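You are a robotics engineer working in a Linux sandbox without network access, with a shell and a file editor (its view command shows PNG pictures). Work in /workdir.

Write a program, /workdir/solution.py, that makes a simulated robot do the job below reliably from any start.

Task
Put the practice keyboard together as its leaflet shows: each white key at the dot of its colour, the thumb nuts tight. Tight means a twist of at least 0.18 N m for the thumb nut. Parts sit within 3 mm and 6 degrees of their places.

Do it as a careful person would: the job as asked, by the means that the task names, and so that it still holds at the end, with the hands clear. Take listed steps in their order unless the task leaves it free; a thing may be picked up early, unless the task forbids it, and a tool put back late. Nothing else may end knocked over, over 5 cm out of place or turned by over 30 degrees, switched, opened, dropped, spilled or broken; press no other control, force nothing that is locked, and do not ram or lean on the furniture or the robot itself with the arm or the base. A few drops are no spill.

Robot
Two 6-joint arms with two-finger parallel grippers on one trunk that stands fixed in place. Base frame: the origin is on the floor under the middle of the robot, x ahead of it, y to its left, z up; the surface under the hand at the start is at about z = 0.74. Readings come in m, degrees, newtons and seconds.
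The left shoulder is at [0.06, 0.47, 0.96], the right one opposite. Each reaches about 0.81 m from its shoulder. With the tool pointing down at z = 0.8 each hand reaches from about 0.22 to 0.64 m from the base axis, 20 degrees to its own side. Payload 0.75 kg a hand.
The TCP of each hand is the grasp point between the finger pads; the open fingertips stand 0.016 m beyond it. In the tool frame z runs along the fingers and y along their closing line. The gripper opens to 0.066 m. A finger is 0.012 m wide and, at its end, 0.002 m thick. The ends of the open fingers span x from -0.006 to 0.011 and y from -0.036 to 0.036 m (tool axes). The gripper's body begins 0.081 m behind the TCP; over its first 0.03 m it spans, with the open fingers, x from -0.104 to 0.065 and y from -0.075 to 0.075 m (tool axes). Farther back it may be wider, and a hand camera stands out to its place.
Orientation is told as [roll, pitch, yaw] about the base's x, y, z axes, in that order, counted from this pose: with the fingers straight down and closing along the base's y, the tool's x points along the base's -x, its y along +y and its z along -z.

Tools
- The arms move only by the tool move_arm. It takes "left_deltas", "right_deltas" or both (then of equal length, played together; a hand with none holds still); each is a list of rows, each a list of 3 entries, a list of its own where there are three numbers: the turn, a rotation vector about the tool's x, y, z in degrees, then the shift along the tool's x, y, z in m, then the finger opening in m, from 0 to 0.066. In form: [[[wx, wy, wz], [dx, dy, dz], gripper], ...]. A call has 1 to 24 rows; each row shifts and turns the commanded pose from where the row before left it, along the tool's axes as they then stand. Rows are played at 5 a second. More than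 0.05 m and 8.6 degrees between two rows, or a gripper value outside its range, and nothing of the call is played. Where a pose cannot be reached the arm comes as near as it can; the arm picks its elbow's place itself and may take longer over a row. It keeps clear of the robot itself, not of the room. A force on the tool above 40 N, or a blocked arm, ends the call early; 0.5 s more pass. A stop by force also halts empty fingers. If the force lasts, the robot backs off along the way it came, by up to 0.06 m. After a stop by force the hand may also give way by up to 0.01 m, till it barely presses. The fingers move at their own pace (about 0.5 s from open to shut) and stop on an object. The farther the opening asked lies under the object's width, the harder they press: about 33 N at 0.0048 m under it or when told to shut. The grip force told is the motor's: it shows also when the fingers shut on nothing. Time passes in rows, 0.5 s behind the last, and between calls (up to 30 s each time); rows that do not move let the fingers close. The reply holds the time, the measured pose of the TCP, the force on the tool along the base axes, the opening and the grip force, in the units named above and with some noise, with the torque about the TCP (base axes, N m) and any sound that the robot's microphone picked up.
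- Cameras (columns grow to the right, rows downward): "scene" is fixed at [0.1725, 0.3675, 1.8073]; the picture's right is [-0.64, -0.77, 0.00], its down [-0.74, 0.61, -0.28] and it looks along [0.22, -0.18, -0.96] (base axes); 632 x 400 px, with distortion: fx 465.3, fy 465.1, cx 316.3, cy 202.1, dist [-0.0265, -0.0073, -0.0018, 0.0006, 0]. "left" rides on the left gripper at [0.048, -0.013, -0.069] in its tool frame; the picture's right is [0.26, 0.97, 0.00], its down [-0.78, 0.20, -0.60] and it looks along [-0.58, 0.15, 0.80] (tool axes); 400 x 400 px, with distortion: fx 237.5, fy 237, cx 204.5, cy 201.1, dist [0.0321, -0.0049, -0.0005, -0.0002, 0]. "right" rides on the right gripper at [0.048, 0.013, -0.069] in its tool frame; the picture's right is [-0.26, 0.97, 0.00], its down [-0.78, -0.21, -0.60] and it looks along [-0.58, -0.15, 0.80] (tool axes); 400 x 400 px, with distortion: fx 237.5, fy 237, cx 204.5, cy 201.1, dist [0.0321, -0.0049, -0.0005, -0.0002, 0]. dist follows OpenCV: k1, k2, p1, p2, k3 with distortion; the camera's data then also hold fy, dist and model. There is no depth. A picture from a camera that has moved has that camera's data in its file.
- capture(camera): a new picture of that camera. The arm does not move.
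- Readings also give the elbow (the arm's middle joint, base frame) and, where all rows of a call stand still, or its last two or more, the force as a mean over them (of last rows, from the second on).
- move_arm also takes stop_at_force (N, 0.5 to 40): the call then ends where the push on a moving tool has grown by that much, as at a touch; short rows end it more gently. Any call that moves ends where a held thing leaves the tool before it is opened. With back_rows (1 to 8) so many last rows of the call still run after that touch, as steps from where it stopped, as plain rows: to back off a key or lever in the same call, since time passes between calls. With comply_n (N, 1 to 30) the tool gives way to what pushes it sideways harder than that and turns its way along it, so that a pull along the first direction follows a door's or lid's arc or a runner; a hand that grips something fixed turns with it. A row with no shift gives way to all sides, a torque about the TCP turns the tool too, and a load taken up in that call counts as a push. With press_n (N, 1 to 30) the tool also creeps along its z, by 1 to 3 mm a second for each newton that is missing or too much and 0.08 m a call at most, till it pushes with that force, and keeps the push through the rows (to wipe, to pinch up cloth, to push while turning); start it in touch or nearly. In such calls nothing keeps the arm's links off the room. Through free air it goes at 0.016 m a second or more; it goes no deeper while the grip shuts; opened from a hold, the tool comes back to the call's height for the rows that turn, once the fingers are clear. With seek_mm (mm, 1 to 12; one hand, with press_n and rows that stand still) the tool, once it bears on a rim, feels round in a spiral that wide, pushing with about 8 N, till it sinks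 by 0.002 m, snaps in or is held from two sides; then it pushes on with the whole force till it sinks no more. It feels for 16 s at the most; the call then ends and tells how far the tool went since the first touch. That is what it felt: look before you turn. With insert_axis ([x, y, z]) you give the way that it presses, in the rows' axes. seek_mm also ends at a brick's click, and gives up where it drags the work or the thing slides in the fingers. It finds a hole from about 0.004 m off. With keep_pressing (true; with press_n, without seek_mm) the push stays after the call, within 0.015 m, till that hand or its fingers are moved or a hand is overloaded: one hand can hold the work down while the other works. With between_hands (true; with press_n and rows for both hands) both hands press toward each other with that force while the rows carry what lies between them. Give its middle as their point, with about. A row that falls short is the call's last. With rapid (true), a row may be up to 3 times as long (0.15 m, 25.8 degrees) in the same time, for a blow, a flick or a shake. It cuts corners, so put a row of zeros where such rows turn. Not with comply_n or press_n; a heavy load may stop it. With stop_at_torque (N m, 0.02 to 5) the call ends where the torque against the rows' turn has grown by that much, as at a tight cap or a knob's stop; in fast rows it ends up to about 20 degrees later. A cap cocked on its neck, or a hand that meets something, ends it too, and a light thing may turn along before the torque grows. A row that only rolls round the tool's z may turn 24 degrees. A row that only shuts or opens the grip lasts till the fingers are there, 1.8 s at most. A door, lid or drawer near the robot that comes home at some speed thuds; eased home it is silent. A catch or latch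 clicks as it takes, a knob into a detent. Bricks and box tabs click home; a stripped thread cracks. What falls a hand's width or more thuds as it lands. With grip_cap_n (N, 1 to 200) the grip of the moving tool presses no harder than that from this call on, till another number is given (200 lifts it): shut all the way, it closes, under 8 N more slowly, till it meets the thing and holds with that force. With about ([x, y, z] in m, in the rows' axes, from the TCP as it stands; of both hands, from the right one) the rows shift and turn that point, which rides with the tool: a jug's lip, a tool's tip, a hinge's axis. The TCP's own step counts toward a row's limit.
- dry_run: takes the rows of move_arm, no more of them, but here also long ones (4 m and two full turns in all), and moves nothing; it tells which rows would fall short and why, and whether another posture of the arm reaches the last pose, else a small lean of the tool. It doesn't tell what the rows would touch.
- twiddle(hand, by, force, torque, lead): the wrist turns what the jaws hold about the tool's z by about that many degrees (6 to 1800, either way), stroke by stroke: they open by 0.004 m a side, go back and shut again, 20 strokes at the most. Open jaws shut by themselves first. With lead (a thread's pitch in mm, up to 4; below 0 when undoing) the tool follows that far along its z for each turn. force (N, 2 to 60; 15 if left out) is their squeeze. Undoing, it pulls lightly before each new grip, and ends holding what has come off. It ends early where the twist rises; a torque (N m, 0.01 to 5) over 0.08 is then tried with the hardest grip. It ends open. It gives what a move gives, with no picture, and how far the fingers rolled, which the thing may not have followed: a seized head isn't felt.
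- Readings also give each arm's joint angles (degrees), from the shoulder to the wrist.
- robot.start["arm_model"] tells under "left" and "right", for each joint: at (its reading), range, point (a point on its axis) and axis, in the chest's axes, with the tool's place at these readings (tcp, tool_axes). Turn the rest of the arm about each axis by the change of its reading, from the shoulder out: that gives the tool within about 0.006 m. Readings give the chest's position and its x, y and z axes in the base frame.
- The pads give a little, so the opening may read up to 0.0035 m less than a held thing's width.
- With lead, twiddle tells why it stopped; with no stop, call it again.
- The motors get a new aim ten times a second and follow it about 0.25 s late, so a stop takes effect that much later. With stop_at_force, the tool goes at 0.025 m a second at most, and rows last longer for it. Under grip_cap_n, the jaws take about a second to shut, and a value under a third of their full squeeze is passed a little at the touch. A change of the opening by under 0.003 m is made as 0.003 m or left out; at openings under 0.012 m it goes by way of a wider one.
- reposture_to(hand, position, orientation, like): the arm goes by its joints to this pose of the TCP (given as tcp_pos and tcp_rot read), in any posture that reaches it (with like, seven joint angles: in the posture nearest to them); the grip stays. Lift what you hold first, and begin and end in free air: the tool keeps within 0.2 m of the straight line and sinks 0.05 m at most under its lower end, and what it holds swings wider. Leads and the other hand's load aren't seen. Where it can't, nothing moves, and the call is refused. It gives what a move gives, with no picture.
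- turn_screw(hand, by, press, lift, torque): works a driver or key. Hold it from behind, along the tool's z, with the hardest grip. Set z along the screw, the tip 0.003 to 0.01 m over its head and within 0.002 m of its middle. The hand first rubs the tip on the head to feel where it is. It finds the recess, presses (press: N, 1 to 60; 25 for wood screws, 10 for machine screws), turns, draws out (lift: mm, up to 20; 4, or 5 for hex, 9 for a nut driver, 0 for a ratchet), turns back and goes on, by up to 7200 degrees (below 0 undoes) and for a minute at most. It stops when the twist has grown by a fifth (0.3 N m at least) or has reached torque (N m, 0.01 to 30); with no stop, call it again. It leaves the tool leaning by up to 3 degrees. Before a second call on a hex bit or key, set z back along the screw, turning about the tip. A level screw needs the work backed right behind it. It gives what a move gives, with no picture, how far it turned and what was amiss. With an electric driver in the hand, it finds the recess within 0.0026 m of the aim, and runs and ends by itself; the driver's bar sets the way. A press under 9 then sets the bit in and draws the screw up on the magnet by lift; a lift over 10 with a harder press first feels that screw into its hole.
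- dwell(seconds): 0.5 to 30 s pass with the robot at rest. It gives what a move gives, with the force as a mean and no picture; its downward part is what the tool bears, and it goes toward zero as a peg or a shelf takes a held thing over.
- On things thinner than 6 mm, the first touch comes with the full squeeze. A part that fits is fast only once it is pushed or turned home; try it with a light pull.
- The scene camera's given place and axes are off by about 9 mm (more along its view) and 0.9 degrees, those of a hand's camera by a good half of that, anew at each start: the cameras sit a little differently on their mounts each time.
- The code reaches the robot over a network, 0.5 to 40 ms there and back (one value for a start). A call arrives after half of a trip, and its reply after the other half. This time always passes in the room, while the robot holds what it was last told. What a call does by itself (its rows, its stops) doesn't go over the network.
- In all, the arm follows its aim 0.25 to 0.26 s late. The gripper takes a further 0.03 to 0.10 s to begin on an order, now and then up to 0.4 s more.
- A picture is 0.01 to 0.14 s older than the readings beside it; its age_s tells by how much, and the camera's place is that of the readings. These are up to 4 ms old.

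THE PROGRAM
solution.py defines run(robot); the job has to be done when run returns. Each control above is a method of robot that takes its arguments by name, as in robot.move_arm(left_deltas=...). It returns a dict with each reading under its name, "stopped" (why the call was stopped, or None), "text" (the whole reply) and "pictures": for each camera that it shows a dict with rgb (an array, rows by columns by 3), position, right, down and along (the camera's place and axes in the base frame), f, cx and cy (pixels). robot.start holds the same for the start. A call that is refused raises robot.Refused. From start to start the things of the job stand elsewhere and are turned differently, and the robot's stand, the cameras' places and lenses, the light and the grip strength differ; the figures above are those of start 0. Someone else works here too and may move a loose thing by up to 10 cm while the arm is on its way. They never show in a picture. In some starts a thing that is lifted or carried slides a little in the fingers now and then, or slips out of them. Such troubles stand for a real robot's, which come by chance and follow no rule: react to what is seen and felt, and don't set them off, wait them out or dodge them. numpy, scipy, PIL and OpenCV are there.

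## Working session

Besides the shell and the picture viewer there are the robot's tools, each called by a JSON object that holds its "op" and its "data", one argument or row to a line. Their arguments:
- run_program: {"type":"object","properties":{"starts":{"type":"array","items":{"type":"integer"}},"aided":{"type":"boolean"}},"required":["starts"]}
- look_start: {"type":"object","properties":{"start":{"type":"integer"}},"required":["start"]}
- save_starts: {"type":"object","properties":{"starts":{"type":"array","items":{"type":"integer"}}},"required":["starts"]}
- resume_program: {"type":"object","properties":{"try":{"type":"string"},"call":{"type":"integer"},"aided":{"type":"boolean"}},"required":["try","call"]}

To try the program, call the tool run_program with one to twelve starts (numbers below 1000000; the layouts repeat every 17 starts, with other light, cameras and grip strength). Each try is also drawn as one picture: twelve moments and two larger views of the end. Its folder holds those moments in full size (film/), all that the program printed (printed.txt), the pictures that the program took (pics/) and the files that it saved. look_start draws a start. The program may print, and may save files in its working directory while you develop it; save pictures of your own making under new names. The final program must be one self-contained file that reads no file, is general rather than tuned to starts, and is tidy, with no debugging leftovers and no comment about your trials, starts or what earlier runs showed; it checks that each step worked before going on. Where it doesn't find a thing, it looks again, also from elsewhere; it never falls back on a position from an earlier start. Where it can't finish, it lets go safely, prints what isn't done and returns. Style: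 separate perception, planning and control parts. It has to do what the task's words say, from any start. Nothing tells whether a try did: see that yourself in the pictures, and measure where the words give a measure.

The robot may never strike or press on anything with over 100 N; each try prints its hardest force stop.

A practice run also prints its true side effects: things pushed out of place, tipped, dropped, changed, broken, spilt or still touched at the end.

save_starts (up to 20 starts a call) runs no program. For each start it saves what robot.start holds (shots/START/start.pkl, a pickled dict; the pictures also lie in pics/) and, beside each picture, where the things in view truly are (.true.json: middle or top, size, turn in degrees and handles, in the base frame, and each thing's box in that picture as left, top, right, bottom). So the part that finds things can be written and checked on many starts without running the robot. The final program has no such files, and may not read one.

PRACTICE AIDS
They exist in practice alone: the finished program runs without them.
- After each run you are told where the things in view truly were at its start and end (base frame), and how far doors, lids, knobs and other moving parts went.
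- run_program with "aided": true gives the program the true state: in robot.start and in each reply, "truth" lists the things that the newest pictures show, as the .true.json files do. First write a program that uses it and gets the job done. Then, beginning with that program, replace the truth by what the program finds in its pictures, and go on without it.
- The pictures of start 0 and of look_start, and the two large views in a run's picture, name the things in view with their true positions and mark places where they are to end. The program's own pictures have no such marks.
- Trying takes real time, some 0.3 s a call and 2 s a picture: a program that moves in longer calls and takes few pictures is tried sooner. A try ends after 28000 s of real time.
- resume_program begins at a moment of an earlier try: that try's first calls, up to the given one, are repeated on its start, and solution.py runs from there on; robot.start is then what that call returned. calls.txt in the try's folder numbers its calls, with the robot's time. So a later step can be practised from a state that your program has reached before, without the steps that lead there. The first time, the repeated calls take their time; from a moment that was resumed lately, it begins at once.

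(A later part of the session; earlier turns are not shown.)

```bash
cd /workdir && ls && wc -l src/*.py solution.py && cmp solution.py old/clean_049.py && echo same && cat src/45_find.py
```

```text
__pycache__
dev
mk.sh
old
pics
runs
shots
solution.py
src
start0
    14 src/00_head.py
    79 src/10_space.py
    33 src/15_looks.py
    91 src/20_shapes.py
   117 src/22_kit.py
    80 src/30_kinematics.py
    38 src/32_hand.py
   340 src/40_fit.py
   427 src/45_find.py
   158 src/46_stray.py
    93 src/48_bench.py
   121 src/50_plan.py
   352 src/55_grasp.py
   229 src/70_arm.py
   277 src/75_look.py
   304 src/80_skills.py
   104 src/85_screw.py
   154 src/90_run.py
  2984 solution.py
  5995 total
same

# ======================================================================
# Perception: finding the kit's things in pictures
# ======================================================================

# Patches (material, span in x, span in y) by which each kind of thing shows from above; "-" marks an absent material.
MARKS = {
    "bed": [[("felt", (-70, -50), (-76, 76)), ("felt", (97, 109), (-76, 76)), ("walnut", (-38, 0), (-90, 90)),
             ("walnut", (-96, -82), (-100, 100)), ("walnut", (-74, -58), (91, 104)),
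             ("walnut", (-74, -58), (-104, -91)), ("-walnut", (-150, -134), (-100, 100))]],
    "key": [[("white", (70, 101), (-3, 3)), ("white", (30, 70), (-3, 3)), ("maple", (109, 140), (-3, 3)),
             ("maple", (140, 188), (-3, 3)), ("-white", (58, 100), (12, 15)), ("-white", (58, 100), (-15, -12))],
            [("white", (28, 40), (-4, 4)), ("white", (3, 28), (-4, 4)), ("maple", (50, 120), (-3, 3)),
             ("maple", (120, 205), (-3, 3)), ("-white", (5, 40), (17, 21)), ("-white", (5, 40), (-21, -17))]],
    "sharp": [[("black", (32, 52), (-3, 3)), ("black", (6, 32), (-3, 3)), ("maple", (64, 95), (-3, 3)),
               ("maple", (95, 150), (-3, 3)), ("-white", (-20, -5), (-3, 3))]],
    "cheek": [[("walnut", (70, 140), (-9, 9)), ("walnut", (3, 70), (-9, 9)), ("walnut", (140, 207), (-9, 9)),
               ("-walnut", (-24, -12), (-9, 9)), ("-walnut", (222, 234), (-9, 9))]],
    "rail": [[("red", (74, 148), (-8, 8)), ("red", (3, 74), (-8, 8)), ("red", (148, 219), (-8, 8)),
              ("-red", (3, 219), (21, 25)), ("-red", (3, 219), (-25, -21))]],
    "nut": [[("brass", (-8, 8), (-8, 8)), ("-white", (-16, 16), (-16, 16)), ("-brass", (20, 26), (-16, 16)),
             ("-brass", (-26, -20), (-16, 16))]],
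}
SURFACES = ("anything", "mat", "walnut", "maple", "white", "black", "felt", "red", "brass")
SURE, LOCKED = 0.68, 0.7
LIKELY = {"key": 0.47, "sharp": 0.5, "cheek": 0.6, "rail": 0.5, "nut": 0.57}
LIKELY_ASTRAY = {"key": 0.39, "sharp": 0.42, "cheek": 0.52, "rail": 0.42, "nut": 0.55}


def surface_odds(view):
    """For each pixel, how likely it shows each of SURFACES."""
    tints = tint(cv2.GaussianBlur(view.rgb * view.gain, (0, 0), 0.8))
    odds = [(1 + tint_misfit(tints, np.array(material), np.array(0.15)) / 8) ** -5.5
            / float(TINT_SPREAD[material].prod())
            for material in map(MATERIAL.get, SURFACES)]
    return np.stack(odds, 2) / sum(odds)[:, :, None]


class TopView:
    """Pictures laid on a level plane: for each of SURFACES, how likely each cell shows it."""

    CELL, CORNER, CELLS = 2.0, np.array([120.0, -720.0]), (330, 760)

    def __init__(self, views, height, known=()):
        self.height = height
        cells = np.indices(self.CELLS).transpose(1, 2, 0) * self.CELL + self.CORNER
        points = np.dstack([cells, np.full(self.CELLS, height)])
        total, self.seen = np.zeros(self.CELLS + (len(SURFACES),), np.float32), np.zeros(self.CELLS, np.float32)
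        for view in views:
            free = view.free.copy()
            for part in known:
                for low, high in zip(part.shape.low, part.shape.high):
                    view.blank(free, apply(part.pose, list(itertools.product(*zip(low, high)))), 1)
            pixels = view.project(points).astype(np.float32)
            steepness = np.maximum(unit(view.pose[:3, 3] - points)[..., 2] - 0.3, 0)
            weight = (cv2.remap(free, pixels, None, cv2.INTER_NEAREST) * steepness ** 8).astype(np.float32)
            total += weight[..., None] * cv2.remap(surface_odds(view), pixels, None, cv2.INTER_NEAREST)
            self.seen += weight
        self.odds = dict(zip(SURFACES, (total / (self.seen[..., None] + 1e-12)).transpose(2, 0, 1).copy()))
        self.seen = self.seen > 1e-10

    def read(self, layer, places):
        cells = ((places - self.CORNER) / self.CELL).astype(np.float32)
        return cv2.remap(layer, cells[..., 1], cells[..., 0], cv2.INTER_LINEAR)

    def match(self, marks, count, prior=lambda places: np.ones(len(places))):
        """The level frames at which these marks fit best, with their scores."""
        material, x, y = marks[0]
        anchor = np.array([sum(x), sum(y), 0]) / 2
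        reach = np.mean([min(x[0] for _, x, _ in marks), max(x[1] for _, x, _ in marks)])
        strength = cv2.blur(self.odds[material], (3, 3))
        seeds = np.argwhere((strength > 0.35) & (np.indices(self.CELLS).sum(0) % 2 == 0)) * self.CELL + self.CORNER
        seeds = seeds[prior(seeds) > 0]
        layers = {name: np.where(self.seen, self.odds[name.strip("-")], np.float32(0.25)) for name, _, _ in marks}
        found = []
        for angle in np.arange(0, 360, 4) * DEG:
            turn = turn_z(angle) @ shift(*-anchor)
            places = seeds[::1 + len(seeds) // 8000]
            score = prior(places + apply(turn, (reach, 0, 0))[:2]) ** len(marks)
            places, score = places[score > 0], score[score > 0]
            for name, x, y in marks[::-1]:
                if len(places):
                    probes = apply(turn, box_skin((x, y, (0, 0)), 3 + max(x[1] - x[0], y[1] - y[0]) / 12))[:, :2]
                    share = self.read(layers[name], places[:, None] + probes).mean(1)
                    share = 1 - share if name[0] == "-" else share
                    places, score = places[share > 0.15], (score * share)[share > 0.15]
            found += [(score[k] ** (1 / len(marks)), shift(*places[k]) @ turn) for k in np.argsort(-score)[:300]]
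        best = []
        found.sort(key=lambda entry: -entry[0])
        while found and len(best) < count and found[0][0] > 0.4:
            best.append(found[0])
            apart = inverse(found[0][1] @ shift(*anchor)) @ np.array([frame for _, frame in found]) @ shift(*anchor)
            same = (np.abs(apart[:, 0, 3]) < 45) & (np.abs(apart[:, 1, 3]) < 11) & (apart[:, 0, 0] > 0.9)
            same |= np.hypot(apart[:, 0, 3], apart[:, 1, 3]) < 13
            found = [entry for entry, drop in zip(found, same) if not drop]
        return best


def pooled(supports):
    count = sum(support.count for support in supports)
    return Support(sum(support.share * support.count for support in supports) / max(count, 1), count, 1.0)


def lock(view, bodies, doubt, attempts):
    """Sets a view's place by the bed and what is on it, from up to `doubt` mm off. Returns the share of outline found.

    The rows of pins also fit when they are one pin off, so those places are tried as well.
    """
    def fit_from(place, doubt, jitter):
        view.pose = place
        focus = place @ shift(z=np.clip(np.linalg.norm(bodies[0].middle - place[:3, 3]), 120, 280))
        freedom = Freedom([view], focus, [2 * doubt] * 3 + [doubt / 2] * 3)
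        freedom.move(jitter * freedom.spread / 4)
        reaches = [reach for reach in (20, 10, 5, 3) if reach <= 2 * doubt]
        support = pooled(fit_edges([view], bodies, [freedom], reaches=reaches, spacing=8).values())
        tried.append((support.share * (support.count > 130), view.pose))
        return support

    start, chance, tried = view.pose, np.random.default_rng(0), []
    for attempt in range(attempts):
        if fit_from(start, doubt, chance.normal(size=6) * min(attempt, 1)).count < 100 or tried[-1][0] > LOCKED:
            break
    share, place = max(tried, key=lambda entry: entry[0])
    for pins in (1, -1) if 0.5 < share < 0.85 else ():
        fit_from(shift(*pins * PIN_PITCH * bodies[0].pose[:3, 1]) @ place, 5, 0)
    share, view.pose = max(tried, key=lambda entry: entry[0])
    return share


def find_bed(view, level):
    """The bed as a roughly placed view shows it, with the view's place set to suit; None if it doesn't show it."""
    told = view.pose
    for _, frame in TopView([view], level + BED_TOP).match(MARKS["bed"][0], 2):
        bed = Part("bed", shift(z=level) @ frame)
        if lock(view, [bed], 12, 5) > LOCKED:
            return bed
        view.pose = told
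    return None


def calibrate(views, landmarks, reach=3):
    """Fits the arms' errors, and the places of things that lie flat, to views that are locked on those things."""
    outlines = [Edges(view, landmarks, [], reach, 9) for view in views]
    freedoms = [Calibration(kinematics, views) for kinematics in {view.kinematics for view in views}]
    freedoms += [resting([part], 30, 5, lift=0.05, tilt=0.005) for part in landmarks]
    freedoms += [Freedom(landmarks, np.eye(4), (1e-3, 1e-3, 2, 1e-4, 1e-4, 1e-4))]
    for width in np.array([0.5, 0.5, 0.3, 0.2]) * reach:
        improve([edges for edges in outlines if len(edges.body)],
                freedoms + [slack(view, (), 0.7, 0.2) for view in views], width)


def colour_excess(views, bed):
    """By what factor each colour channel shows the bed's felt and wood too strongly."""
    excess = []
    for material, x, z in (("felt", (-68, -52), 19.5), ("walnut", (-30, -14), BED_TOP)):
        points = apply(bed.pose, box_skin((x, (-76, 76), (z, z)), 8))
        tints = [tint(view.colours(view.project(points)[None]))[0, view.shows(view.project(points))] for view in views]
        excess.append(np.median(np.vstack(tints + [LOOKS[material][:3]]), 0) - LOOKS[material][:3])
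    _, red, blue = np.mean(excess, 0)
    return np.exp(excess[0][0] + np.array([red, 0, blue]) - (red + blue) / 3)


def colour_agreement(views, part, others):
    """How well the pictures' colours suit a part at its pose, from 0 to 1. Each of its materials counts alike."""
    shape, ring = part.shape, np.array([(math.cos(k * np.pi / 4), math.sin(k * np.pi / 4)) for k in range(8)])
    probes = []
    for low, high, material in zip(shape.low, shape.high, shape.material):
        across = 0.5 + ring * (0.1 if material == MATERIAL["hole"] else 0.38)
        probes += [low + (high - low) * (*place, z) for place in across for z in (0, 0.5, 1)]
    sums = np.zeros((2, len(MATERIAL)))
    for view in views:
        pixels = view.project(apply(part.pose, probes))
        _, shade, body, solid, face, material = first_hits(view, [part] + list(others), pixels)
        tints = tint(view.colours(pixels[None])[0])
        glare = (material == MATERIAL["brass"]) & (tints[:, 0] > 5.3)
        score = np.maximum(1 / (1 + (tint_misfit(tints, material, shade) / 7) ** 2), 0.7 * glare)
        facing = np.abs((view.rays(pixels) * part.pose[:3, face].T).sum(1))
        visible = view.shows(pixels) & (body == 0) & (solid == np.arange(len(probes)) // 24)
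        weight = visible * np.interp(facing, (0.2, 0.7), (0, 1))
        sums += [np.bincount(material, values, len(MATERIAL)) for values in (weight * score, weight)]
    scores, weights = sums / np.maximum(sums[1], 8 * len(views))
    return scores.sum() / max(weights.sum(), 1e-9)


def white_surroundings(views, key, others):
    """The share of white round a key's head: much of it means that the head is a piece of some larger white thing."""
    around_head = box_skin([*zip(key.shape.low[0] - 5, key.shape.high[0] + 5)], 5)
    found = []
    for view in views:
        pixels = view.project(apply(key.pose, around_head))
        beside = np.all([first_hits(view, [key] + others, pixels + aside)[2] < 0
                         for aside in ((2, 2), (2, -2), (-2, 2), (-2, -2))], 0)
        misfit = tint_misfit(tint(view.colours(pixels[None])[0]), np.array(MATERIAL["white"]), np.array(0.0))
        found += list(misfit[beside & view.shows(pixels)] < 7)
    return np.mean(found or [0.0])


def nut_likeness(view, nut):
    """Brass looks much like wood, but a nut stands out all round, and its top is plain. From 0 to 1."""
    ring = np.array([turn_z(angle * DEG)[:3, 0] for angle in range(0, 360, 15)])
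    knurl = apply(nut.pose, np.vstack([13 * ring + UP * z for z in (4, 13.5)]))
    rim = cv2.convexHull(np.float32(view.project(knurl)))[:, 0]
    across = rim.mean(0) + (rim - rim.mean(0))[:, None] * np.array([0.7, 0.8, 0.9, 1.2])[:, None]
    tints = tint(view.colours(across))[view.shows(across[:, 3]) > 0]
    contrasts = np.linalg.norm(tints[:, :3] - tints[:, 3:], axis=2).max(1)
    spokes = view.project(apply(nut.pose, ring[:, None] * np.arange(5.2, 11, 0.7)[:, None] + UP * NUT_HEIGHT))
    steps = np.ptp(tint(view.colours(spokes))[..., 0], axis=1)[view.shows(spokes[:, -1]) > 0]
    top_shows = len(steps) > 8 and unit(view.pose[:3, 3] - nut.middle) @ nut.pose[:3, 2] > 0.5
    return ((np.interp(np.median(contrasts), (0.25, 0.5), (0.4, 1)) if len(contrasts) > 6 else 1)
            * (np.interp(np.median(steps), (0.11, 0.2), (1, 0.62)) if top_shows else 1))


def lying(shape, quarters):
    """A part's pose over the level frame on which it lies, rolled about its length by so many quarter turns."""
    roll = turn_x(quarters * np.pi / 2) @ shift(z=-shape.high[0, 2] / 2)
    return shift(z=-apply(roll, shape.corners)[:, 2].min()) @ roll


def end_for_end(shape):
    return shift(shape.middle[0]) @ turn_z(np.pi) @ shift(-shape.middle[0])


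def clearest_views(views, part, count, least=0.12):
    """The views that show most of a part, and most steeply."""
    spine = apply(part.pose, part.shape.middle + np.linspace(-0.55, 0.55, 12)[:, None] * (part.shape.size[0], 0, 0))
    merits = [(view.shows(view.project(spine)) * unit(view.pose[:3, 3] - spine)[:, 2] ** 2).mean() for view in views]
    return [views[k] for k in np.argsort(merits)[::-1][:count] if merits[k] > least]


def rate(views, part, others, reaches, freedom):
    """Fits a part to pictures, and rates from 0 to 1 how well it then explains them."""
    places = [view.pose for view in views]
    near = [other for other in others if np.linalg.norm(other.middle - part.middle) < 190]
    freedoms = [freedom] + [Freedom([view], view.pose, (0.7, 0.7, 0.7, 0.15, 0.15, 0.15)) for view in views]
    support = fit_edges(views, [part], freedoms, near, reaches, spacing=3 if part.kind == "nut" else 6)[part]
    rating = support.rating * (1.0 if part.on_edge else math.sqrt(colour_agreement(views, part, near)))
    if part.kind == "key":
        rating *= 1 - white_surroundings(views, part, near)
    if part.kind == "nut":
        rating *= np.median([nut_likeness(view, part) for view in views])
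    for view, place in zip(views, places):
        view.pose = place
    return rating * (1.0 if part.pose[2, 2] > 0.8 else 0.93)


def rate_along(views, part, others):
    """Fits and rates a lying part; where that leaves a doubt, also from farther along its length."""
    start, rated = part.pose, []
    farther = [(along, (6, 3), 3) for along in (6, -6, 12, -12)]
    for along, reaches, doubt in [(0, (6, 3), 3), (0, (12, 6, 3), 12)] + farther:
        part.pose = start @ shift(along)
        freedom = resting([part], doubt, doubt / 2, lift=1.2, tilt=0.3)
        rated.append((rate(views, part, others, reaches, freedom), part.pose))
        if rated[-1][0] > SURE:
            break
    rating, part.pose = max(rated, key=lambda entry: entry[0])
    return rating


def turned_round(views, part, others):
    """Whether the views show a cheek block the other way round than believed. If so, corrects its pose.

    Either way round its long edges are alike, and so are its ends or else its holes; only both together tell.
    """
    def merit(view, turn):
        trial = Part(part.name, part.pose @ turn)
        freedom = Freedom([trial], trial.pose @ shift(*part.shape.middle), (3, 1, 1, 0.5, 0.7, 0.7))
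        support = fit_edges([view], [trial], [freedom], others, (6, 3), spacing=3)[trial]
        return support.crosswise * colour_agreement([view], trial, others)

    if part.kind != "cheek" or not views:
        return False
    turns = [np.eye(4), end_for_end(part.shape), shift(sum(CHEEK_HOLES)) @ turn_z(np.pi)]
    best = np.argmax(np.mean([[merit(view, turn) for turn in turns] for view in views], 0) + (0.04, 0, 0))
    trace("way round", best)
    part.pose = part.pose @ turns[best]
    return best > 0


def rate_aloft(view, part, tool):
    """Fits and rates a part that the other hand holds up; where that leaves a doubt, also from beside it."""
    start, rated = part.pose, []
    for along, aside in itertools.product((0, 6, -6), (0, 4, -4, 8, -8)):
        part.pose = start @ shift(along, aside)
        rated.append((rate([view], part, [], (8, 5, 3), Freedom([part], tool, (3, 3, 3, 0.8, 2, 0.8))), part.pose))
        if rated[-1][0] > SURE:
            break
    rating, part.pose = max(rated, key=lambda entry: entry[0])
    return rating


def identify(views, names, frame, others):
    """Which of these like things lies at a level frame, and how: flat, on its side or propped up. (rating, part)"""
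    sample = Part("re" if names[0] in NOTES and len(names) > 1 else names[0], frame)
    views, rated, middle = clearest_views(views, sample, 3), [(0.0, None)], shift(*sample.shape.middle)
    sides = {"nut": (2,), "cheek": (1,), "rail": (1,)}.get(sample.kind, (1, -1, 2))
    level = [shift(y=aside) for aside in (0, 4, -4)] + [lying(sample.shape, quarters) for quarters in sides]
    propped = [shift(z=4) @ middle @ turn_x(roll * DEG) @ inverse(middle)
               for roll in (0, 18, -18) if sample.kind != "nut"]
    for start, flat in [(start, True) for start in level] + [(start, False) for start in propped] if views else ():
        part = Part(sample.name, frame @ start)
        if rate(views, part, others, (9, 5), resting([part], 15, 6, *((1.5, 0.1) if flat else (9, 4)))) < 0.25:
            continue
        turns = [np.eye(4)] + [end_for_end(part.shape)] * (part.kind == "cheek")
        variants = [Part(name, part.pose @ turn) for name in names for turn in turns]
        variants.sort(key=lambda variant: -colour_agreement(views, variant, []))
        for variant in variants[:3 if quarter_turns(start) else 1]:
            if flat:
                lowered = Part(variant.name, shift(z=frame[2, 3] - variant.lowest) @ variant.pose)
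                rated.append((rate(views, lowered, others, (5, 3), resting([lowered], 8, 4)), lowered))
            freedom = resting([variant], 8, 4, *((3, 0.6) if flat else (6, 3)))
            rated.append((rate(views, variant, others, (5, 3), freedom) - 0.04, variant))
        if max(rating for rating, _ in rated) > SURE:
            break
    rating, part = max(rated, key=lambda entry: entry[0])
    return rate_along(views, part, others) if 0.3 < rating < SURE else rating, part


def overlap(part, other):
    """Whether two things would fill the same room."""
    spine = part.shape.middle * (1, 0, 0.7) + np.linspace(-0.45, 0.45, 20)[:, None] * (part.shape.size[0], 0, 0)
    return (other.shape.gaps(apply(inverse(other.pose) @ part.pose, spine)) < 1.5).mean() > 0.2


def find_parts(views, bench):
    """Adds to the bench those of its missing parts that the views show lying on the mat or the table."""
    top = TopView(views, bench.level + 16, bench.things) if bench.missing() else None
    for kind in ("key", "sharp", "cheek", "rail", "nut"):
        def wanted():
            return [name for name in bench.missing() if Part(name).kind == kind]

        matches = [match for marks in MARKS[kind] if wanted()
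                   for match in top.match(marks, 2 * len(wanted()) + 3, bench.on_offer)]
        doubtful = []
        for _, frame in sorted(matches, key=lambda match: -match[0]):
            if wanted():
                frame = shift(z=bench.floor(Part(wanted()[0], frame).middle)) @ frame
                if not any(overlap(Part(wanted()[0], frame), other) for other in bench.things):
                    rating, part = identify(views, list(dict.fromkeys(wanted())), frame, bench.things)
                    trace("find", kind, round(_, 2), round(rating, 2), part and part.name, part and brief(part.pose @ shift(*part.shape.middle)))
                    if rating > SURE:
                        bench.admit(part)
                    elif rating > LIKELY[kind]:
                        doubtful.append((rating, part))
        for _, part in sorted(doubtful, key=lambda entry: -entry[0]):
            bench.admit(part)


def likely_slides(view, things):
    """The slides over the table by which these things, moving together, would best explain a view's colours."""
    pixels = np.indices((32, 32)).reshape(2, -1).T / 32 * view.free.shape[::-1]
    distance, shade, *_, material = first_hits(view, things, pixels)
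    surface = np.array([SURFACES.index(name) if name in SURFACES else 0 for name in LOOKS])[material]
    keep = (surface > 0) & (shade < 0.5)
    points = view.pose[:3, 3] + view.rays(pixels)[keep] * distance[keep, None]
    odds, middle, found = surface_odds(view), shift(*things[0].middle), []
    offsets = box_skin(((-126, 126), (-126, 126), (0, 0)), 7)
    for angle in range(-35, 36, 5):
        turn = middle @ turn_z(angle * DEG) @ inverse(middle)
        spots = view.project(apply(turn, points) + offsets[:, None])
        shown = view.shows(spots)
        u, v = np.rint(spots).astype(int).transpose(2, 0, 1) * shown
        scores = np.where(shown, odds[v, u, surface[keep]], 0.35).sum(1)
        found.append((scores.max(), shift(*offsets[scores.argmax()]) @ turn))
    return [slide for _, slide in sorted(found, key=lambda entry: -entry[0])[:3]]


def follow_bed(view, bench):
    """Puts the bed, with all that is fitted on it, where a view shows it. Returns whether the view does."""
    things, told, found = [bench.bed] + bench.fitted, view.pose, []
    for slide in likely_slides(view, things) + [np.eye(4)]:
        view.pose = inverse(slide) @ told
        found.append((lock(view, things, 10, 4), told @ inverse(view.pose) @ bench.bed.pose))
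        if found[-1][0] > LOCKED:
            break
    (share, seen), view.pose = max(found, key=lambda entry: entry[0]), told
    if share < 0.53:
        return False
    slide = shift(*seen[:2, 3], bench.level) @ turn_z(heading(seen)) @ inverse(bench.bed.pose)
    for thing in things:
        thing.pose = rigid(slide @ thing.pose)
    fit_edges([view], things, [slack(view), bench.sliding([], 5)], spacing=7)
    return True


def close_in(view, bench, load=()):
    """Sets the place of a close view, with its hand's load, by the bed, which may have been nudged by some mm."""
    things, found = [bench.bed] + bench.fitted, []
    bodies = things + [view, *load]
    believed = [body.pose for body in bodies]
    for nudge in ((0, 0), (0, 7), (0, -7), (0, 13), (0, -13), (5, 3), (-5, -3), (5, -3), (-5, 3), (9, 6), (-9, -6)):
        slide = shift(*believed[0][:3, :2] @ nudge)
        for body, place in zip(bodies, believed):
            body.pose = slide @ place if body in things else place
        support = fit_edges([view], things, [slack(view, load), bench.sliding([], 1.5)], load, (12, 6, 3), 7)
        found.append((pooled(support.values()).share - np.hypot(*nudge) / 300, [body.pose for body in bodies]))
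        trace("  nudge", nudge, round(found[-1][0], 2), (bodies[0].pose - believed[0])[:2, 3].round(1))
        if found[-1][0] > 0.8:
            break
    for body, place in zip(bodies, max(found, key=lambda entry: entry[0])[1]):
        body.pose = place


def misfit(part, seat):
    """How far a part's middle is from where it would be in a seat. The play of a hole along the part counts less."""
    middle = shift(*part.shape.middle)
    return np.linalg.norm((inverse(seat @ middle) @ part.pose @ middle)[:3, 3] * (0.6, 1, 1))


def astray(views, bench):
    """The fitted parts that some views of the bed should show in their seats, but none does; the least seen first."""
    def presence(view, part):
        seen = Part(part.name, part.pose)
        rating = rate([view], seen, bench.apart_from(part), (7, 3), resting([seen], 1.0, 0.8, lift=1.5, tilt=0.5))
        return rating * (misfit(seen, part.pose) < 5)

    ratings = {part: max((presence(view, part) for view in clearest_views(views, part, 3, least=0.4)), default=1.0)
               for part in bench.fitted}
    trace("astray?", len(views), [(part.name, round(float(value), 2)) for part, value in ratings.items() if value < 0.5])
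    return sorted((part for part in ratings if ratings[part] < 0.3), key=ratings.get)


def in_seat(part, seat):
    """Whether a part is in a seat, the right way round; a nut only has to be on its thread."""
    lifts = np.arange(THREAD_LENGTH + 1) if part.kind == "nut" else [0]
    return any(misfit(part, seat @ shift(z=lift) @ turn) < 2.8 and np.abs((seat @ turn - part.pose)[:3, :3]).max() < 0.2
               for turn in symmetries(part.name) for lift in lifts)
```

```bash
cd /workdir && cat src/46_stray.py src/48_bench.py src/75_look.py
```

```text
# ======================================================================
# Perception: parts that have fallen on or against other things
# ======================================================================

# The height of each kind of part's centre line, and the stretches (materials, span in x) that this line runs through.
SPINES = {"key": (9, [(("white",), (0, 44)), (("white", "maple"), (44, 105)), (("maple",), (105, 210))]),
          "sharp": (9, [(("black",), (0, 58)), (("maple",), (58, 164))]),
          "cheek": (18, [(("walnut",), (0, 210))]), "rail": (8, [(("red",), (0, 222))]),
          "nut": (8, [(("brass", "white"), (-12, 12))])}


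def novelty(view, bench):
    """For every other pixel: how much better each of SURFACES explains it than what should be there, and its depth."""
    odds = surface_odds(view)[::2, ::2]
    size, odds = odds.shape[:2], odds.reshape(-1, len(SURFACES))
    pixels = 2.0 * np.indices(size)[::-1].reshape(2, -1).T
    distance, _, body, *_, material = first_hits(view, bench.things, pixels)
    rays, eye = view.rays(pixels), view.pose[:3, 3]
    to_mat = (bench.level - eye[2]) / np.minimum(rays[:, 2], -1e-3)
    material[(body < 0) & (bench.inside_mat(eye + rays * to_mat[:, None]) > 4)] = MATERIAL["mat"]
    surface = np.array([SURFACES.index(name) if name in SURFACES else 0 for name in LOOKS])[material]
    dark = np.array([look[0] < 4.6 for look in LOOKS.values()])[material]
    in_shadow = 0.6 * dark * odds[:, SURFACES.index("black")]
    explained = np.where(surface, odds[np.arange(len(odds)), surface] + in_shadow, 0.7)
    gain = np.log((odds + 0.15) / (0.75 * explained[:, None] + 0.4)) * view.free[::2, ::2].reshape(-1, 1)
    return np.float32(np.c_[gain, np.minimum(distance, to_mat + 15)].reshape(*size, -1))


class Novelties:
    """The space over the mat in cells: for each of SURFACES, how much the views speak for a new thing of it there."""

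    CELL, PACE = 4.0, 8.0

    def __init__(self, views, bench):
        self.corner = np.r_[bench.mat.min(0) - 60, bench.level - 4]
        counts = np.int32(np.r_[np.ptp(bench.mat, axis=0) + 120, 100] / self.CELL)
        total, in_sight = np.zeros((*counts, len(SURFACES)), np.float32), np.zeros(counts, bool)
        floor = np.indices((*counts[:2], 1))[..., 0].transpose(1, 2, 0) * self.CELL + self.corner
        for view in views:
            gains = novelty(view, bench)
            for layer in range(counts[2]):
                points = floor + UP * layer * self.CELL
                seen = cv2.remap(gains, np.float32(view.project(points) / 2), None, cv2.INTER_NEAREST)
                in_front = np.linalg.norm(points - view.pose[:3, 3], axis=2) < seen[..., -1] + 3
                total[:, :, layer] += seen[..., :-1] * in_front[..., None]
                in_sight[:, :, layer] |= in_front
        total[~in_sight] = -1.5
        self.gains = {name: np.pad(total[1:-1, 1:-1, 1:-1, index], 1, constant_values=-2)
                      for index, name in enumerate(SURFACES)}

    @staticmethod
    def seeds(layer, size):
        """The cells round which a layer of gains is highest."""
        strength = ndimage.uniform_filter(layer, size)
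        cells = np.argwhere((strength == ndimage.maximum_filter(strength, 3)) & (strength > 1 / size))
        return cells[np.argsort(-strength[tuple(cells.T)])[:50]] - 0.5

    def match(self, kind, count):
        """The poses, but for their roll, at which the centre line of a kind of part explains most."""
        height, stretches = SPINES[kind]
        marks = np.arange(stretches[0][1][0] + self.PACE / 2, stretches[-1][1][1], self.PACE)
        along = np.arange(1 - len(marks), len(marks)) * self.PACE
        turns = np.array([turn_z(angle * DEG) @ turn_y(pitch * DEG)
                          for angle in range(0, 360, 4) for pitch in range(-32, 33, 4)])
        turns = np.eye(4)[None] if kind == "nut" else turns
        layers = [np.max([self.gains[name] for name in names], 0) for names, _ in stretches]
        windows = [np.float32((along[:, None] + marks > x[0]) & (along[:, None] + marks <= x[1])) for _, x in stretches]
        if kind == "nut":
            seeds = self.seeds(layers[0], 4)
        else:
            seeds = np.vstack([self.seeds(self.gains[name], 2) for name in {names[0] for names, _ in stretches}])
        found = []
        for seed in seeds:
            cells = np.rint(seed + turns[:, None, :3, 0] * along[:, None] / self.CELL).astype(int)
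            cells = np.ravel_multi_index(tuple(cells.transpose(2, 0, 1)), layers[0].shape, mode="clip")
            scores = sum(layer.ravel()[cells] @ window for layer, window in zip(layers, windows))
            turn, mark = np.unravel_index(scores.argmax(), scores.shape)
            frame = shift(*self.corner + seed * self.CELL) @ turns[turn] @ shift(-marks[mark], 0, -height)
            found.append((scores.max() / len(marks), frame))
        best = []
        for score, frame in sorted(found, key=lambda entry: -entry[0]):
            ends = [(marks[0], 0, height), (marks[-1], 0, height)]
            if score > 0.3 and all(np.abs(apply(frame, ends) - apply(other, ends)).max() > 14 for other in best):
                best.append(frame)
        return best[:count]


def rolled(part, rolls):
    """Copies of a part, rolled about its centre line by so many degrees; a nut is rolled every way."""
    line = shift(z=SPINES[part.kind][0])
    return [Part(part.name, part.pose @ line @ turn_z(bearing * DEG) @ turn_x(roll * DEG) @ inverse(line))
            for roll in rolls for bearing in (range(0, 180, 30) if part.kind == "nut" and roll % 180 else [0])]


def buried(part, others):
    """The share of a part's outline that lies deep inside other things or the table."""
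    points = apply(part.pose, (part.shape.edge_point[::9] - (0, 0, 9)) * (1, 0.5, 0.5) + (0, 0, 9))
    inside = [other.shape.gaps(apply(inverse(other.pose), points)) < 0 for other in others]
    return np.any(inside + [points[:, 2] < TABLE - 4], 0).mean()


def identify_stray(views, name, frames, others):
    """How a part lies whose centre line is about as in one of these frames. (rating, part)"""
    all_round = (0, 30, -30, 60, -60, 90, -90, 135, -135, 180)
    stages = [((0, 90, -90, 180), (14, 8, 4)), (all_round, (8, 5, 3)), ((0, 12, -12), (5, 3))]
    rated, best = [], [Part(name, frame) for frame in frames]
    for rolls, reaches in stages[name == "nut":]:
        for part in [copy for part in best for copy in rolled(part, rolls)]:
            clear = clearest_views(views, part, 3)
            freedom = resting([part], 6, 4, lift=6, tilt=4)
            rating = rate(clear, part, others, reaches, freedom) if len(clear) > 1 else 0.0
            rated.append((rating * (1 - buried(part, others)) ** 3, part))
        rated.sort(key=lambda entry: -entry[0])
        best = [part for _, part in rated[:2]]
    return rated[0] if rated else (0.0, None)


def find_strays(views, bench):
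    """Adds to the bench those of its missing parts that the views show anywhere over the mat.

    Returns the places at which there seems to be one, but not surely.
    """
    space, hints = None, []
    for name in bench.missing():
        space, kind = space or Novelties(views, bench), Part(name).kind
        frames = space.match(kind, 3 if kind == "nut" else 6)
        rating, part = identify_stray(views, name, frames, bench.things)
        trace("stray", round(rating, 2), name, part and brief(part.pose @ shift(*part.shape.middle)))
        if rating > LIKELY_ASTRAY[kind]:
            bench.admit(part)
            space = None
        if frames and rating < SURE:
            hints.append((part if rating > 0.3 else Part(name, frames[0])).middle)
    return hints


def review(views, bench):
    """Checks the loose parts that the views should show, and looks for those that are gone. Returns places of doubt."""
    doubtful = []
    for part in list(bench.loose):
        clear = clearest_views(views, part, 2, least=0.4)
        rating = rate_along(clear, part, bench.apart_from(part)) if clear else 1.0
        if rating < SURE:
            trace("review", part.name, round(rating, 2))
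            bench.loose.remove(part)
            doubtful += [part] * int(rating > (LIKELY_ASTRAY if bench.perched(part) else LIKELY)[part.kind])
    find_parts(views, bench)
    for part in doubtful:
        if not bench.perched(part):
            bench.admit(part)
    hints = find_strays(views, bench)
    for part in doubtful:
        bench.admit(part)
    for part in bench.named("cheek"):
        turned_round(clearest_views(views, part, 3, least=0.4), part, bench.apart_from(part))
    return hints


class Bench:
    """What is known about the things on the table."""

    def __init__(self):
        self.bed, self.loose, self.step_of = None, [], {}
        self.mat, self.tight, self.turns = None, [], collections.Counter()

    @property
    def level(self):
        """The height of the mat."""
        return self.bed.pose[2, 3] if self.bed else TABLE + MAT_THICKNESS

    @property
    def fitted(self):
        return list(self.step_of)

    @property
    def things(self):
        return [self.bed] * bool(self.bed) + self.fitted + self.loose

    def apart_from(self, *parts):
        return [thing for thing in self.things if thing not in parts]

    def stand_ins(self):
        """Copies of the fitted parts that can serve as landmarks, and the play that each of them has on its pins."""
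        copies = [Part(part.name, part.pose) for part in self.fitted]
        return copies, [resting([copy], 0.7, 0.4, lift=0.3, tilt=0.4) for copy in copies]

    def sliding(self, riders, distance):
        """The freedom of the bed to have slid by about a distance, with what is fitted on it and with these riders."""
        return resting([self.bed] + self.fitted + riders, distance, distance / 3, lift=1e-3, tilt=1e-4)

    def named(self, name):
        return [part for part in self.loose if part.name == name]

    def fitted_by(self, step):
        return next((part for part, its_step in self.step_of.items() if its_step is step), None)

    def missing(self):
        names = [step.name for step in STEPS]
        for part in self.fitted + self.loose:
            names.remove(part.name)
        return names

    def admit(self, part):
        """Takes in a part that was found, if one of its name is missing and nothing else is in its place."""
        if part.name in self.missing() and not any(other is part or overlap(part, other) for other in self.things):
            self.loose.append(part)

    def take_as_fitted(self, part, step):
        part.pose = self.bed.pose @ step.seat @ shift(z=THREAD_LENGTH * (part.kind == "nut"))
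        self.loose.remove(part)
        self.step_of[part] = step

    def take_as_loose(self, part):
        del self.step_of[part]
        self.loose.append(part)

    def outline_mat(self, views):
        """Finds the mat's four corners."""
        top = TopView(views, self.level, self.things)
        blue = cv2.morphologyEx(np.uint8(top.odds["mat"] > 0.5), cv2.MORPH_OPEN, np.ones((4, 4), np.uint8))
        covered = blue.copy()
        for thing in self.things:
            cells = (apply(thing.pose, thing.shape.corners)[:, 1::-1] - top.CORNER[::-1]) / top.CELL
            cv2.polylines(covered, [cv2.convexHull(np.int32(cells))], True, 1, 12)
        labels = cv2.connectedComponents(covered)[1]
        corner = np.int32((apply(self.bed.pose, self.bed.shape.corners[0])[:2] - top.CORNER) / top.CELL)
        cells = np.argwhere((labels == labels[tuple(corner)]) & (blue > 0))
        bed_corners = apply(self.bed.pose, self.bed.shape.corners)[:, :2]
        points = cells * top.CELL + top.CORNER if len(cells) > 999 else bed_corners
        self.mat = cv2.boxPoints(cv2.minAreaRect(np.float32(points)))

    def inside_mat(self, points):
        """How far points lie inside the mat's edge."""
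        inward = unit(self.mat.mean(0) - (self.mat + np.roll(self.mat, 1, 0)) / 2)
        return (points[..., :2] @ inward.T - (self.mat * inward).sum(1)).min(-1)

    def floor(self, points):
        """The height of the mat, with its rim, or of the bare table at some points."""
        return self.level - MAT_THICKNESS * (self.inside_mat(points) < -8)

    def perched(self, part):
        """Whether a loose part lies on or leans against something else."""
        flat = apply(lying(part.shape, quarter_turns(part.pose)), part.shape.middle)[2]
        return part.middle[2] > self.level + flat + 7

    def on_offer(self, places):
        """How believable it is, from 0 to 1, that a part has its middle at these places."""
        outside = np.maximum(-self.inside_mat(places), 0)
        return np.where((outside < 190) & (places[:, 0] > 190), 1 - outside / 700, 0)


# ======================================================================
# Control: looking around
# ======================================================================

class Trouble(Exception):
    """A step didn't work out as it should."""


class Lookout:
    """Takes the hands to where they are needed, one at a time, and keeps the bench up to date from their cameras."""

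    def __init__(self, arms, bench):
        self.arms, self.bench = arms, bench
        self.overview = None

    def park(self, arm):
        if np.abs(arm.joints - arm.parked).max() > 8 * DEG:
            arm.travel(arm.parked, self.bench.level + HIGH_ENOUGH)

    def send(self, arm, joints):
        """Takes one arm to a posture, with the other out of its way."""
        for other in self.arms:
            if other is not arm:
                self.park(other)
        if joints is None or not arm.travel(joints, self.bench.level + HIGH_ENOUGH):
            raise Trouble(f"the {arm.side} arm did not get through")

    def look_at(self, arm, target, distances, used=()):
        """A view of a target from a good place; None if the arm has none, or has its hand full."""
        directions = [unit(target - view.pose[:3, 3]) for view in used]
        joints, _ = best_vantage(arm.kinematics, arm.joints, np.array(target), self.bench.level, distances, directions)
        if joints is None or arm.held:
            return None
        arm.opening = WIDE_OPEN
        self.send(arm, joints)
        return arm.picture()

    def look_over(self, place, count, distance):
        """Up to so many views of a place from different sides, by the nearest empty hand that can take them."""
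        views = []
        for arm in sorted(self.arms, key=lambda arm: np.linalg.norm(arm.kinematics.shoulder - place)):
            while len(views) < count and (view := self.look_at(arm, place, (distance, distance + 50), views)):
                views.append(view)
        return views

    def scan(self, arm, offset=0):
        """Views of the arm's half of the table."""
        side = np.sign(arm.kinematics.shoulder[1])
        rows = [(x, side * (y - offset), self.bench.level)
                for k, y in enumerate((560, 400, 230, 60)[int(side < 0):]) for x in (320, 510)[::(-1) ** k]]
        return [view for view in (self.look_at(arm, target, (270,)) for target in rows) if view]

    def survey(self):
        """Finds the bed, learns each arm's errors from many looks at it, and finds the parts."""
        bench, views, locked = self.bench, [], []
        for arm in self.arms:
            views += self.scan(arm)
        for arm in self.arms[::-1]:
            views += self._study_bed(arm, views, locked)
        for view in views:
            view.pose = view.pose if view in locked else view.kinematics.camera(view.joints)
            view.hide_fingers(WIDE_OPEN, 9)
        bench.outline_mat(views)
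        find_parts(views, bench)
        self._refine(views)
        find_parts(views, bench)

    def _first_lock(self, views):
        """One of these views that shows the bed well, set in the bed's world."""
        for view in sorted(views, key=lambda view: -surface_odds(view)[..., SURFACES.index("walnut")].sum())[:6]:
            view.hide_fingers(WIDE_OPEN, 16)
            bed = find_bed(view, self.bench.level)
            if bed:
                self.bench.bed = self.bench.bed or bed
                view.pose = self.bench.bed.pose @ inverse(bed.pose) @ view.pose
                return view
        return None

    def _study_bed(self, arm, earlier, locked):
        """Takes varied views of the bed and calibrates the arm on them. Adds those that show the bed to `locked`."""
        bench, side = self.bench, np.sign(arm.kinematics.shoulder[1])
        for other in [None] + self.arms:
            if not bench.bed:
                self._first_lock(self.scan(other, 85) if other else earlier)
        if not bench.bed:
            raise Trouble("the key bed is nowhere to be seen")
        target = apply(bench.bed.pose, (-25, 0, BED_TOP))
        target[1] = side * max(side * target[1] + 25, -50)
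        views = []
        for joints in varied_vantages(arm.kinematics, [target], bench.level, 8)[::-1 if arm.joints[5] > 0 else 1]:
            self.send(arm, joints)
            views.append(arm.picture())
        waiting = [view for view in views + earlier if view.kinematics is arm.kinematics]
        own = [self._first_lock(waiting)]
        if own[0] is None:
            raise Trouble(f"the {arm.side} camera does not find the key bed")
        waiting.remove(own[0])
        arm.gain /= colour_excess(own, bench.bed)
        calibrate(locked + own, [bench.bed])
        while waiting:
            view = min(waiting, key=lambda view: min(np.abs(view.joints - known.joints).sum() for known in own))
            waiting.remove(view)
            view.pose = arm.kinematics.camera(view.joints)
            view.hide_fingers(WIDE_OPEN, 16)
            if lock(view, [bench.bed], 10 if len(own) < 4 else 5, 4) > LOCKED:
                own.append(view)
                if len(own) < 5:
                    calibrate(locked + own, [bench.bed])
        locked += own
        calibrate(locked, [bench.bed])
        arm.gain /= colour_excess(own, bench.bed)
        trace("calibrated", arm.side, len(own), arm.kinematics.errors.round(2), arm.gain.round(2))
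        return views

    def _refine(self, views):
        """Calibrates once more, with the parts that lie flat on the mat as further landmarks."""
        bench = self.bench
        flat = [part for part in bench.loose if part.pose[2, 2] > 0.997
                and abs(apply(part.pose, part.shape.middle * (1, 0, 0))[2] - bench.level) < 4]
        for part in flat:
            middle = part.shape.middle * (1, 1, 0)
            part.pose = shift(*part.middle[:2], bench.level) @ turn_z(heading(part.pose)) @ shift(*-middle)
        landmarks = [bench.bed] + flat
        for reach in (6, 3):
            calibrate(views, landmarks, reach)
        for view in views:
            view.hide_fingers(WIDE_OPEN)
        trace("refined", [arm.kinematics.errors.round(2) for arm in self.arms], np.std([slack(v).moved / [1, 1, 1, DEG, DEG, DEG] for v in views], 0).round(2))

    def check_bed(self):
        """Finds out where the bed is now, and keeps that view of it as the overview."""
        for aside in (0, -90, 90):
            for view in self.look_over(apply(self.bench.bed.pose, (-15, aside, KEY_SEAT)), 1, 270):
                found = follow_bed(view, self.bench)
                trace_view(view, [self.bench.bed] + self.bench.fitted, "check_bed %s %s" % (found, brief(self.bench.bed.pose)))
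                if found:
                    self.overview = view
                    return
        raise Trouble("the key bed is nowhere to be seen")

    def check_place(self, place, again=True):
        """Looks closely at the loose parts around a place, and once more where that leaves a doubt."""
        views = self.look_over(np.r_[place[:2], min(place[2], self.bench.level + 40)], 3, 240)
        hints = review(views, self.bench)
        trace_views(views, self.bench.loose, "check_place %s" % self.bench.missing())
        if again and hints:
            self.check_place(hints[0], again=False)

    def find_missing(self):
        """Searches the bed and the whole table for as long as a part is missing."""
        if self.bench.missing():
            self.check_place(self.bench.bed.middle)
        for offset, arm in itertools.product((85, 0), self.arms):
            if self.bench.missing():
                views = self.scan(arm, offset)
                hints = review(views, self.bench)
                trace_views(views, self.bench.loose, "find_missing %s" % self.bench.missing())
                for place in hints:
                    self.check_place(place, again=False)

    def knocked_out(self):
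        """The part that is missing from its seat in a new overview, and also from three more sides; or None."""
        suspects, self.overview = astray([self.overview] if self.overview else [], self.bench), None
        views = self.look_over(suspects[0].middle, 3, 240) if suspects else []
        for view in views:
            close_in(view, self.bench)
        trace_views(views, [self.bench.bed] + self.bench.fitted, "knocked_out")
        return next(iter(astray(views, self.bench)), None)

    def sight_part(self, arm, part):
        """Looks at a loose part from where the hand is. Returns whether it lies about where it was believed to."""
        view, others = arm.picture(), self.bench.apart_from(part)
        rating = rate_along([view], part, others)
        trace_view(view, [part], "part %s %.2f" % (part.name, rating))
        if turned_round([view], part, others):
            return False
        return rating > (0.22 if part.on_edge else 0.35 if self.bench.perched(part) else LIKELY[part.kind] - 0.04)

    def sight_offer(self, taker, giver):
        """Measures, from one hand, where the other holds its part."""
        view, part = taker.picture(), giver.held
        points = hand_points(round(giver.width))[0]
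        fingers = points[:, 2] > -75
        for portion in (points[:, 2] < -60, fingers & (points[:, 1] > 0), fingers & (points[:, 1] < 0)):
            view.blank(view.free, apply(giver.tool, points[portion]), 5)
        rating = rate_aloft(view, part, giver.tool)
        trace_view(view, [part], "offer %.2f %s" % (rating, brief(inverse(giver.tool @ giver.hold) @ part.pose)))
        if rating < 0.3:
            raise Trouble(f"the {part.name} has slipped")

    def fit_load(self, arm, view, holds=()):
        """Tries ways in which the part may sit in the fingers, and keeps the best. Returns whether any of them fits."""
        part, pad, best = arm.held, shift(PAD_MIDDLE, 0, 10), (0.0, arm.hold)
        slides = [pad @ shift(x, 0, z) @ turn_y(pitch * DEG) @ inverse(pad) @ arm.hold
                  for x, z in ((0, 0), (0, 5), (7, 0), (-7, 0)) for pitch in (0, -6, 6, -13, 13, -21, 21)]
        for hold in [arm.hold, *holds, *slides[1:]]:
            part.pose = arm.tool @ hold
            support = fit_edges([view], [part], [in_hand(part, arm.tool, 1.5)], reaches=(12, 6, 3), spacing=4)[part]
            rating = support.rating + 0.06 * (hold is arm.hold)
            best = max(best, (rating, inverse(arm.tool) @ part.pose), key=lambda entry: entry[0])
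            if rating > 0.76:
                break
        trace("load", part.name, round(best[0], 2), brief(best[1] @ inverse(arm.hold)), arm.width)
        arm.hold = best[1]
        part.pose = arm.tool @ arm.hold
        trace_view(view, [part], "load")
        return best[0] > 0.39

    def sight_load(self, arm, holds=()):
        """Measures how the part sits in the fingers."""
        if not arm.holding or not self.fit_load(arm, arm.picture(), holds):
            raise Trouble(f"the {arm.held.name} has slipped")
        if arm.errand.final and arm.width > arm.errand.grasp.width + 1.2:
            raise Trouble(f"the {arm.held.name} sits askew in the fingers")

    def sight_bed(self, arm, first=False):
        """Measures where the hand and its load are over the bed."""
        part, bench = arm.held, self.bench
        if not arm.holding:
            raise Trouble(f"the {part.name} has slipped")
        view = arm.picture()
        if not self.fit_load(arm, view):
            raise Trouble(f"the {part.name} has slipped")
        if first:
            close_in(view, bench, [part])
            arm.trust(view)
        stand_ins, plays = ([], []) if part.kind in ("key", "sharp") else bench.stand_ins()
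        landmarks, camera = [bench.bed] + stand_ins, slack(view, [part])
        freedoms = [camera, in_hand(part, arm.tool, 0.5), bench.sliding(stand_ins, 1.5 if first else 0.6)] + plays
        support = fit_edges([view], landmarks + [part], freedoms,
                            [] if stand_ins else bench.fitted, (5, 3), 6 if stand_ins else 4)
        found = pooled([support[landmark] for landmark in landmarks])
        trace_view(view, [bench.bed, part] + (stand_ins or bench.fitted), "bed %.2f all %.2f %d load %.2f %s" % (support[bench.bed].share, *found[:2], support[part].rating, (camera.moved / [1, 1, 1, DEG, DEG, DEG]).round(1)))
        if found.share < (0.41 if first else 0.25):
            raise Trouble("the key bed is not where it was")
        arm.trust(view)
        arm.hold = inverse(arm.tool) @ part.pose

    def sight_seated(self, arm, part, seat):
        """Measures from two sides how far a part that was let go is off its seat; infinite if it isn't seen."""
        bench, middle, views, rated = self.bench, shift(*part.shape.middle), [arm.picture()], []
        views += filter(None, [self.look_at(arm, part.middle, (190, 230, 270), views)])
        stand_ins, plays = bench.stand_ins()
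        fit_edges(views, [bench.bed] + stand_ins,
                  [slack(view) for view in views] + plays + [bench.sliding(stand_ins, 1.0)], [part], (8, 3), 7)
        for lift, pitch in ((0, 0), (5, 0), (11, 0), (18, 0), (9, 5), (9, -5), (25, 0), (25, 5), (20, -12)):
            part.pose = bench.bed.pose @ shift(z=lift) @ seat @ middle @ turn_y(pitch * DEG) @ inverse(middle)
            rating = rate(views, part, [bench.bed] + stand_ins, (6, 3), resting([part], 0.9, 0.7, lift=2.5, tilt=0.9))
            off = misfit(part, bench.bed.pose @ seat)
            rated.append((rating - 0.006 * min(off, 8), off, part.pose))
            if rating > 0.6 and off < 1.8:
                break
        rating, off, part.pose = max(rated, key=lambda entry: entry[0])
        trace("seated", [np.round(entry[:2], 2).tolist() for entry in rated[:3]], round(rating, 2), brief(inverse(bench.bed.pose @ seat @ middle) @ part.pose @ middle))
        trace_views(views, [bench.bed] + stand_ins + [part], "seated")
        self.overview = views[-1]
        return off if rating > 0.4 and not turned_round(views, part, [bench.bed] + stand_ins) else np.inf

    def sight_nut(self, arm, nut, felt=False):
        """Measures where the hand is over a nut on its stud, and how high the nut is.

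        Glare can hide most of a nut's outline, so less of it will do when the fingers have just felt the nut.
        """
        bench, view = self.bench, arm.picture()
        on_stud = inverse(bench.bed.pose) @ nut.pose
        close_in(view, bench)
        freedoms = [slack(view), bench.sliding([], 1.0), resting([nut], 0.3, 0.1, lift=2, tilt=0.3)]
        support = fit_edges([view], [bench.bed] + bench.fitted, freedoms, reaches=(9, 5, 3), spacing=6)
        trace_view(view, [bench.bed] + bench.fitted, "nut %.2f all %.2f %s" % (support[nut].share, pooled(support.values()).share, brief(inverse(self.bench.bed.pose) @ nut.pose)))
        seen = pooled(support.values()).share > 0.42 and support[nut].share > (0.15 if felt else 0.33)
        if seen:
            on_stud[2, 3] = nut.pose[2, 3] - bench.level
        nut.pose = bench.bed.pose @ on_stud
        if not seen:
            raise Trouble("the nut is not where it was")
        arm.trust(view)
```

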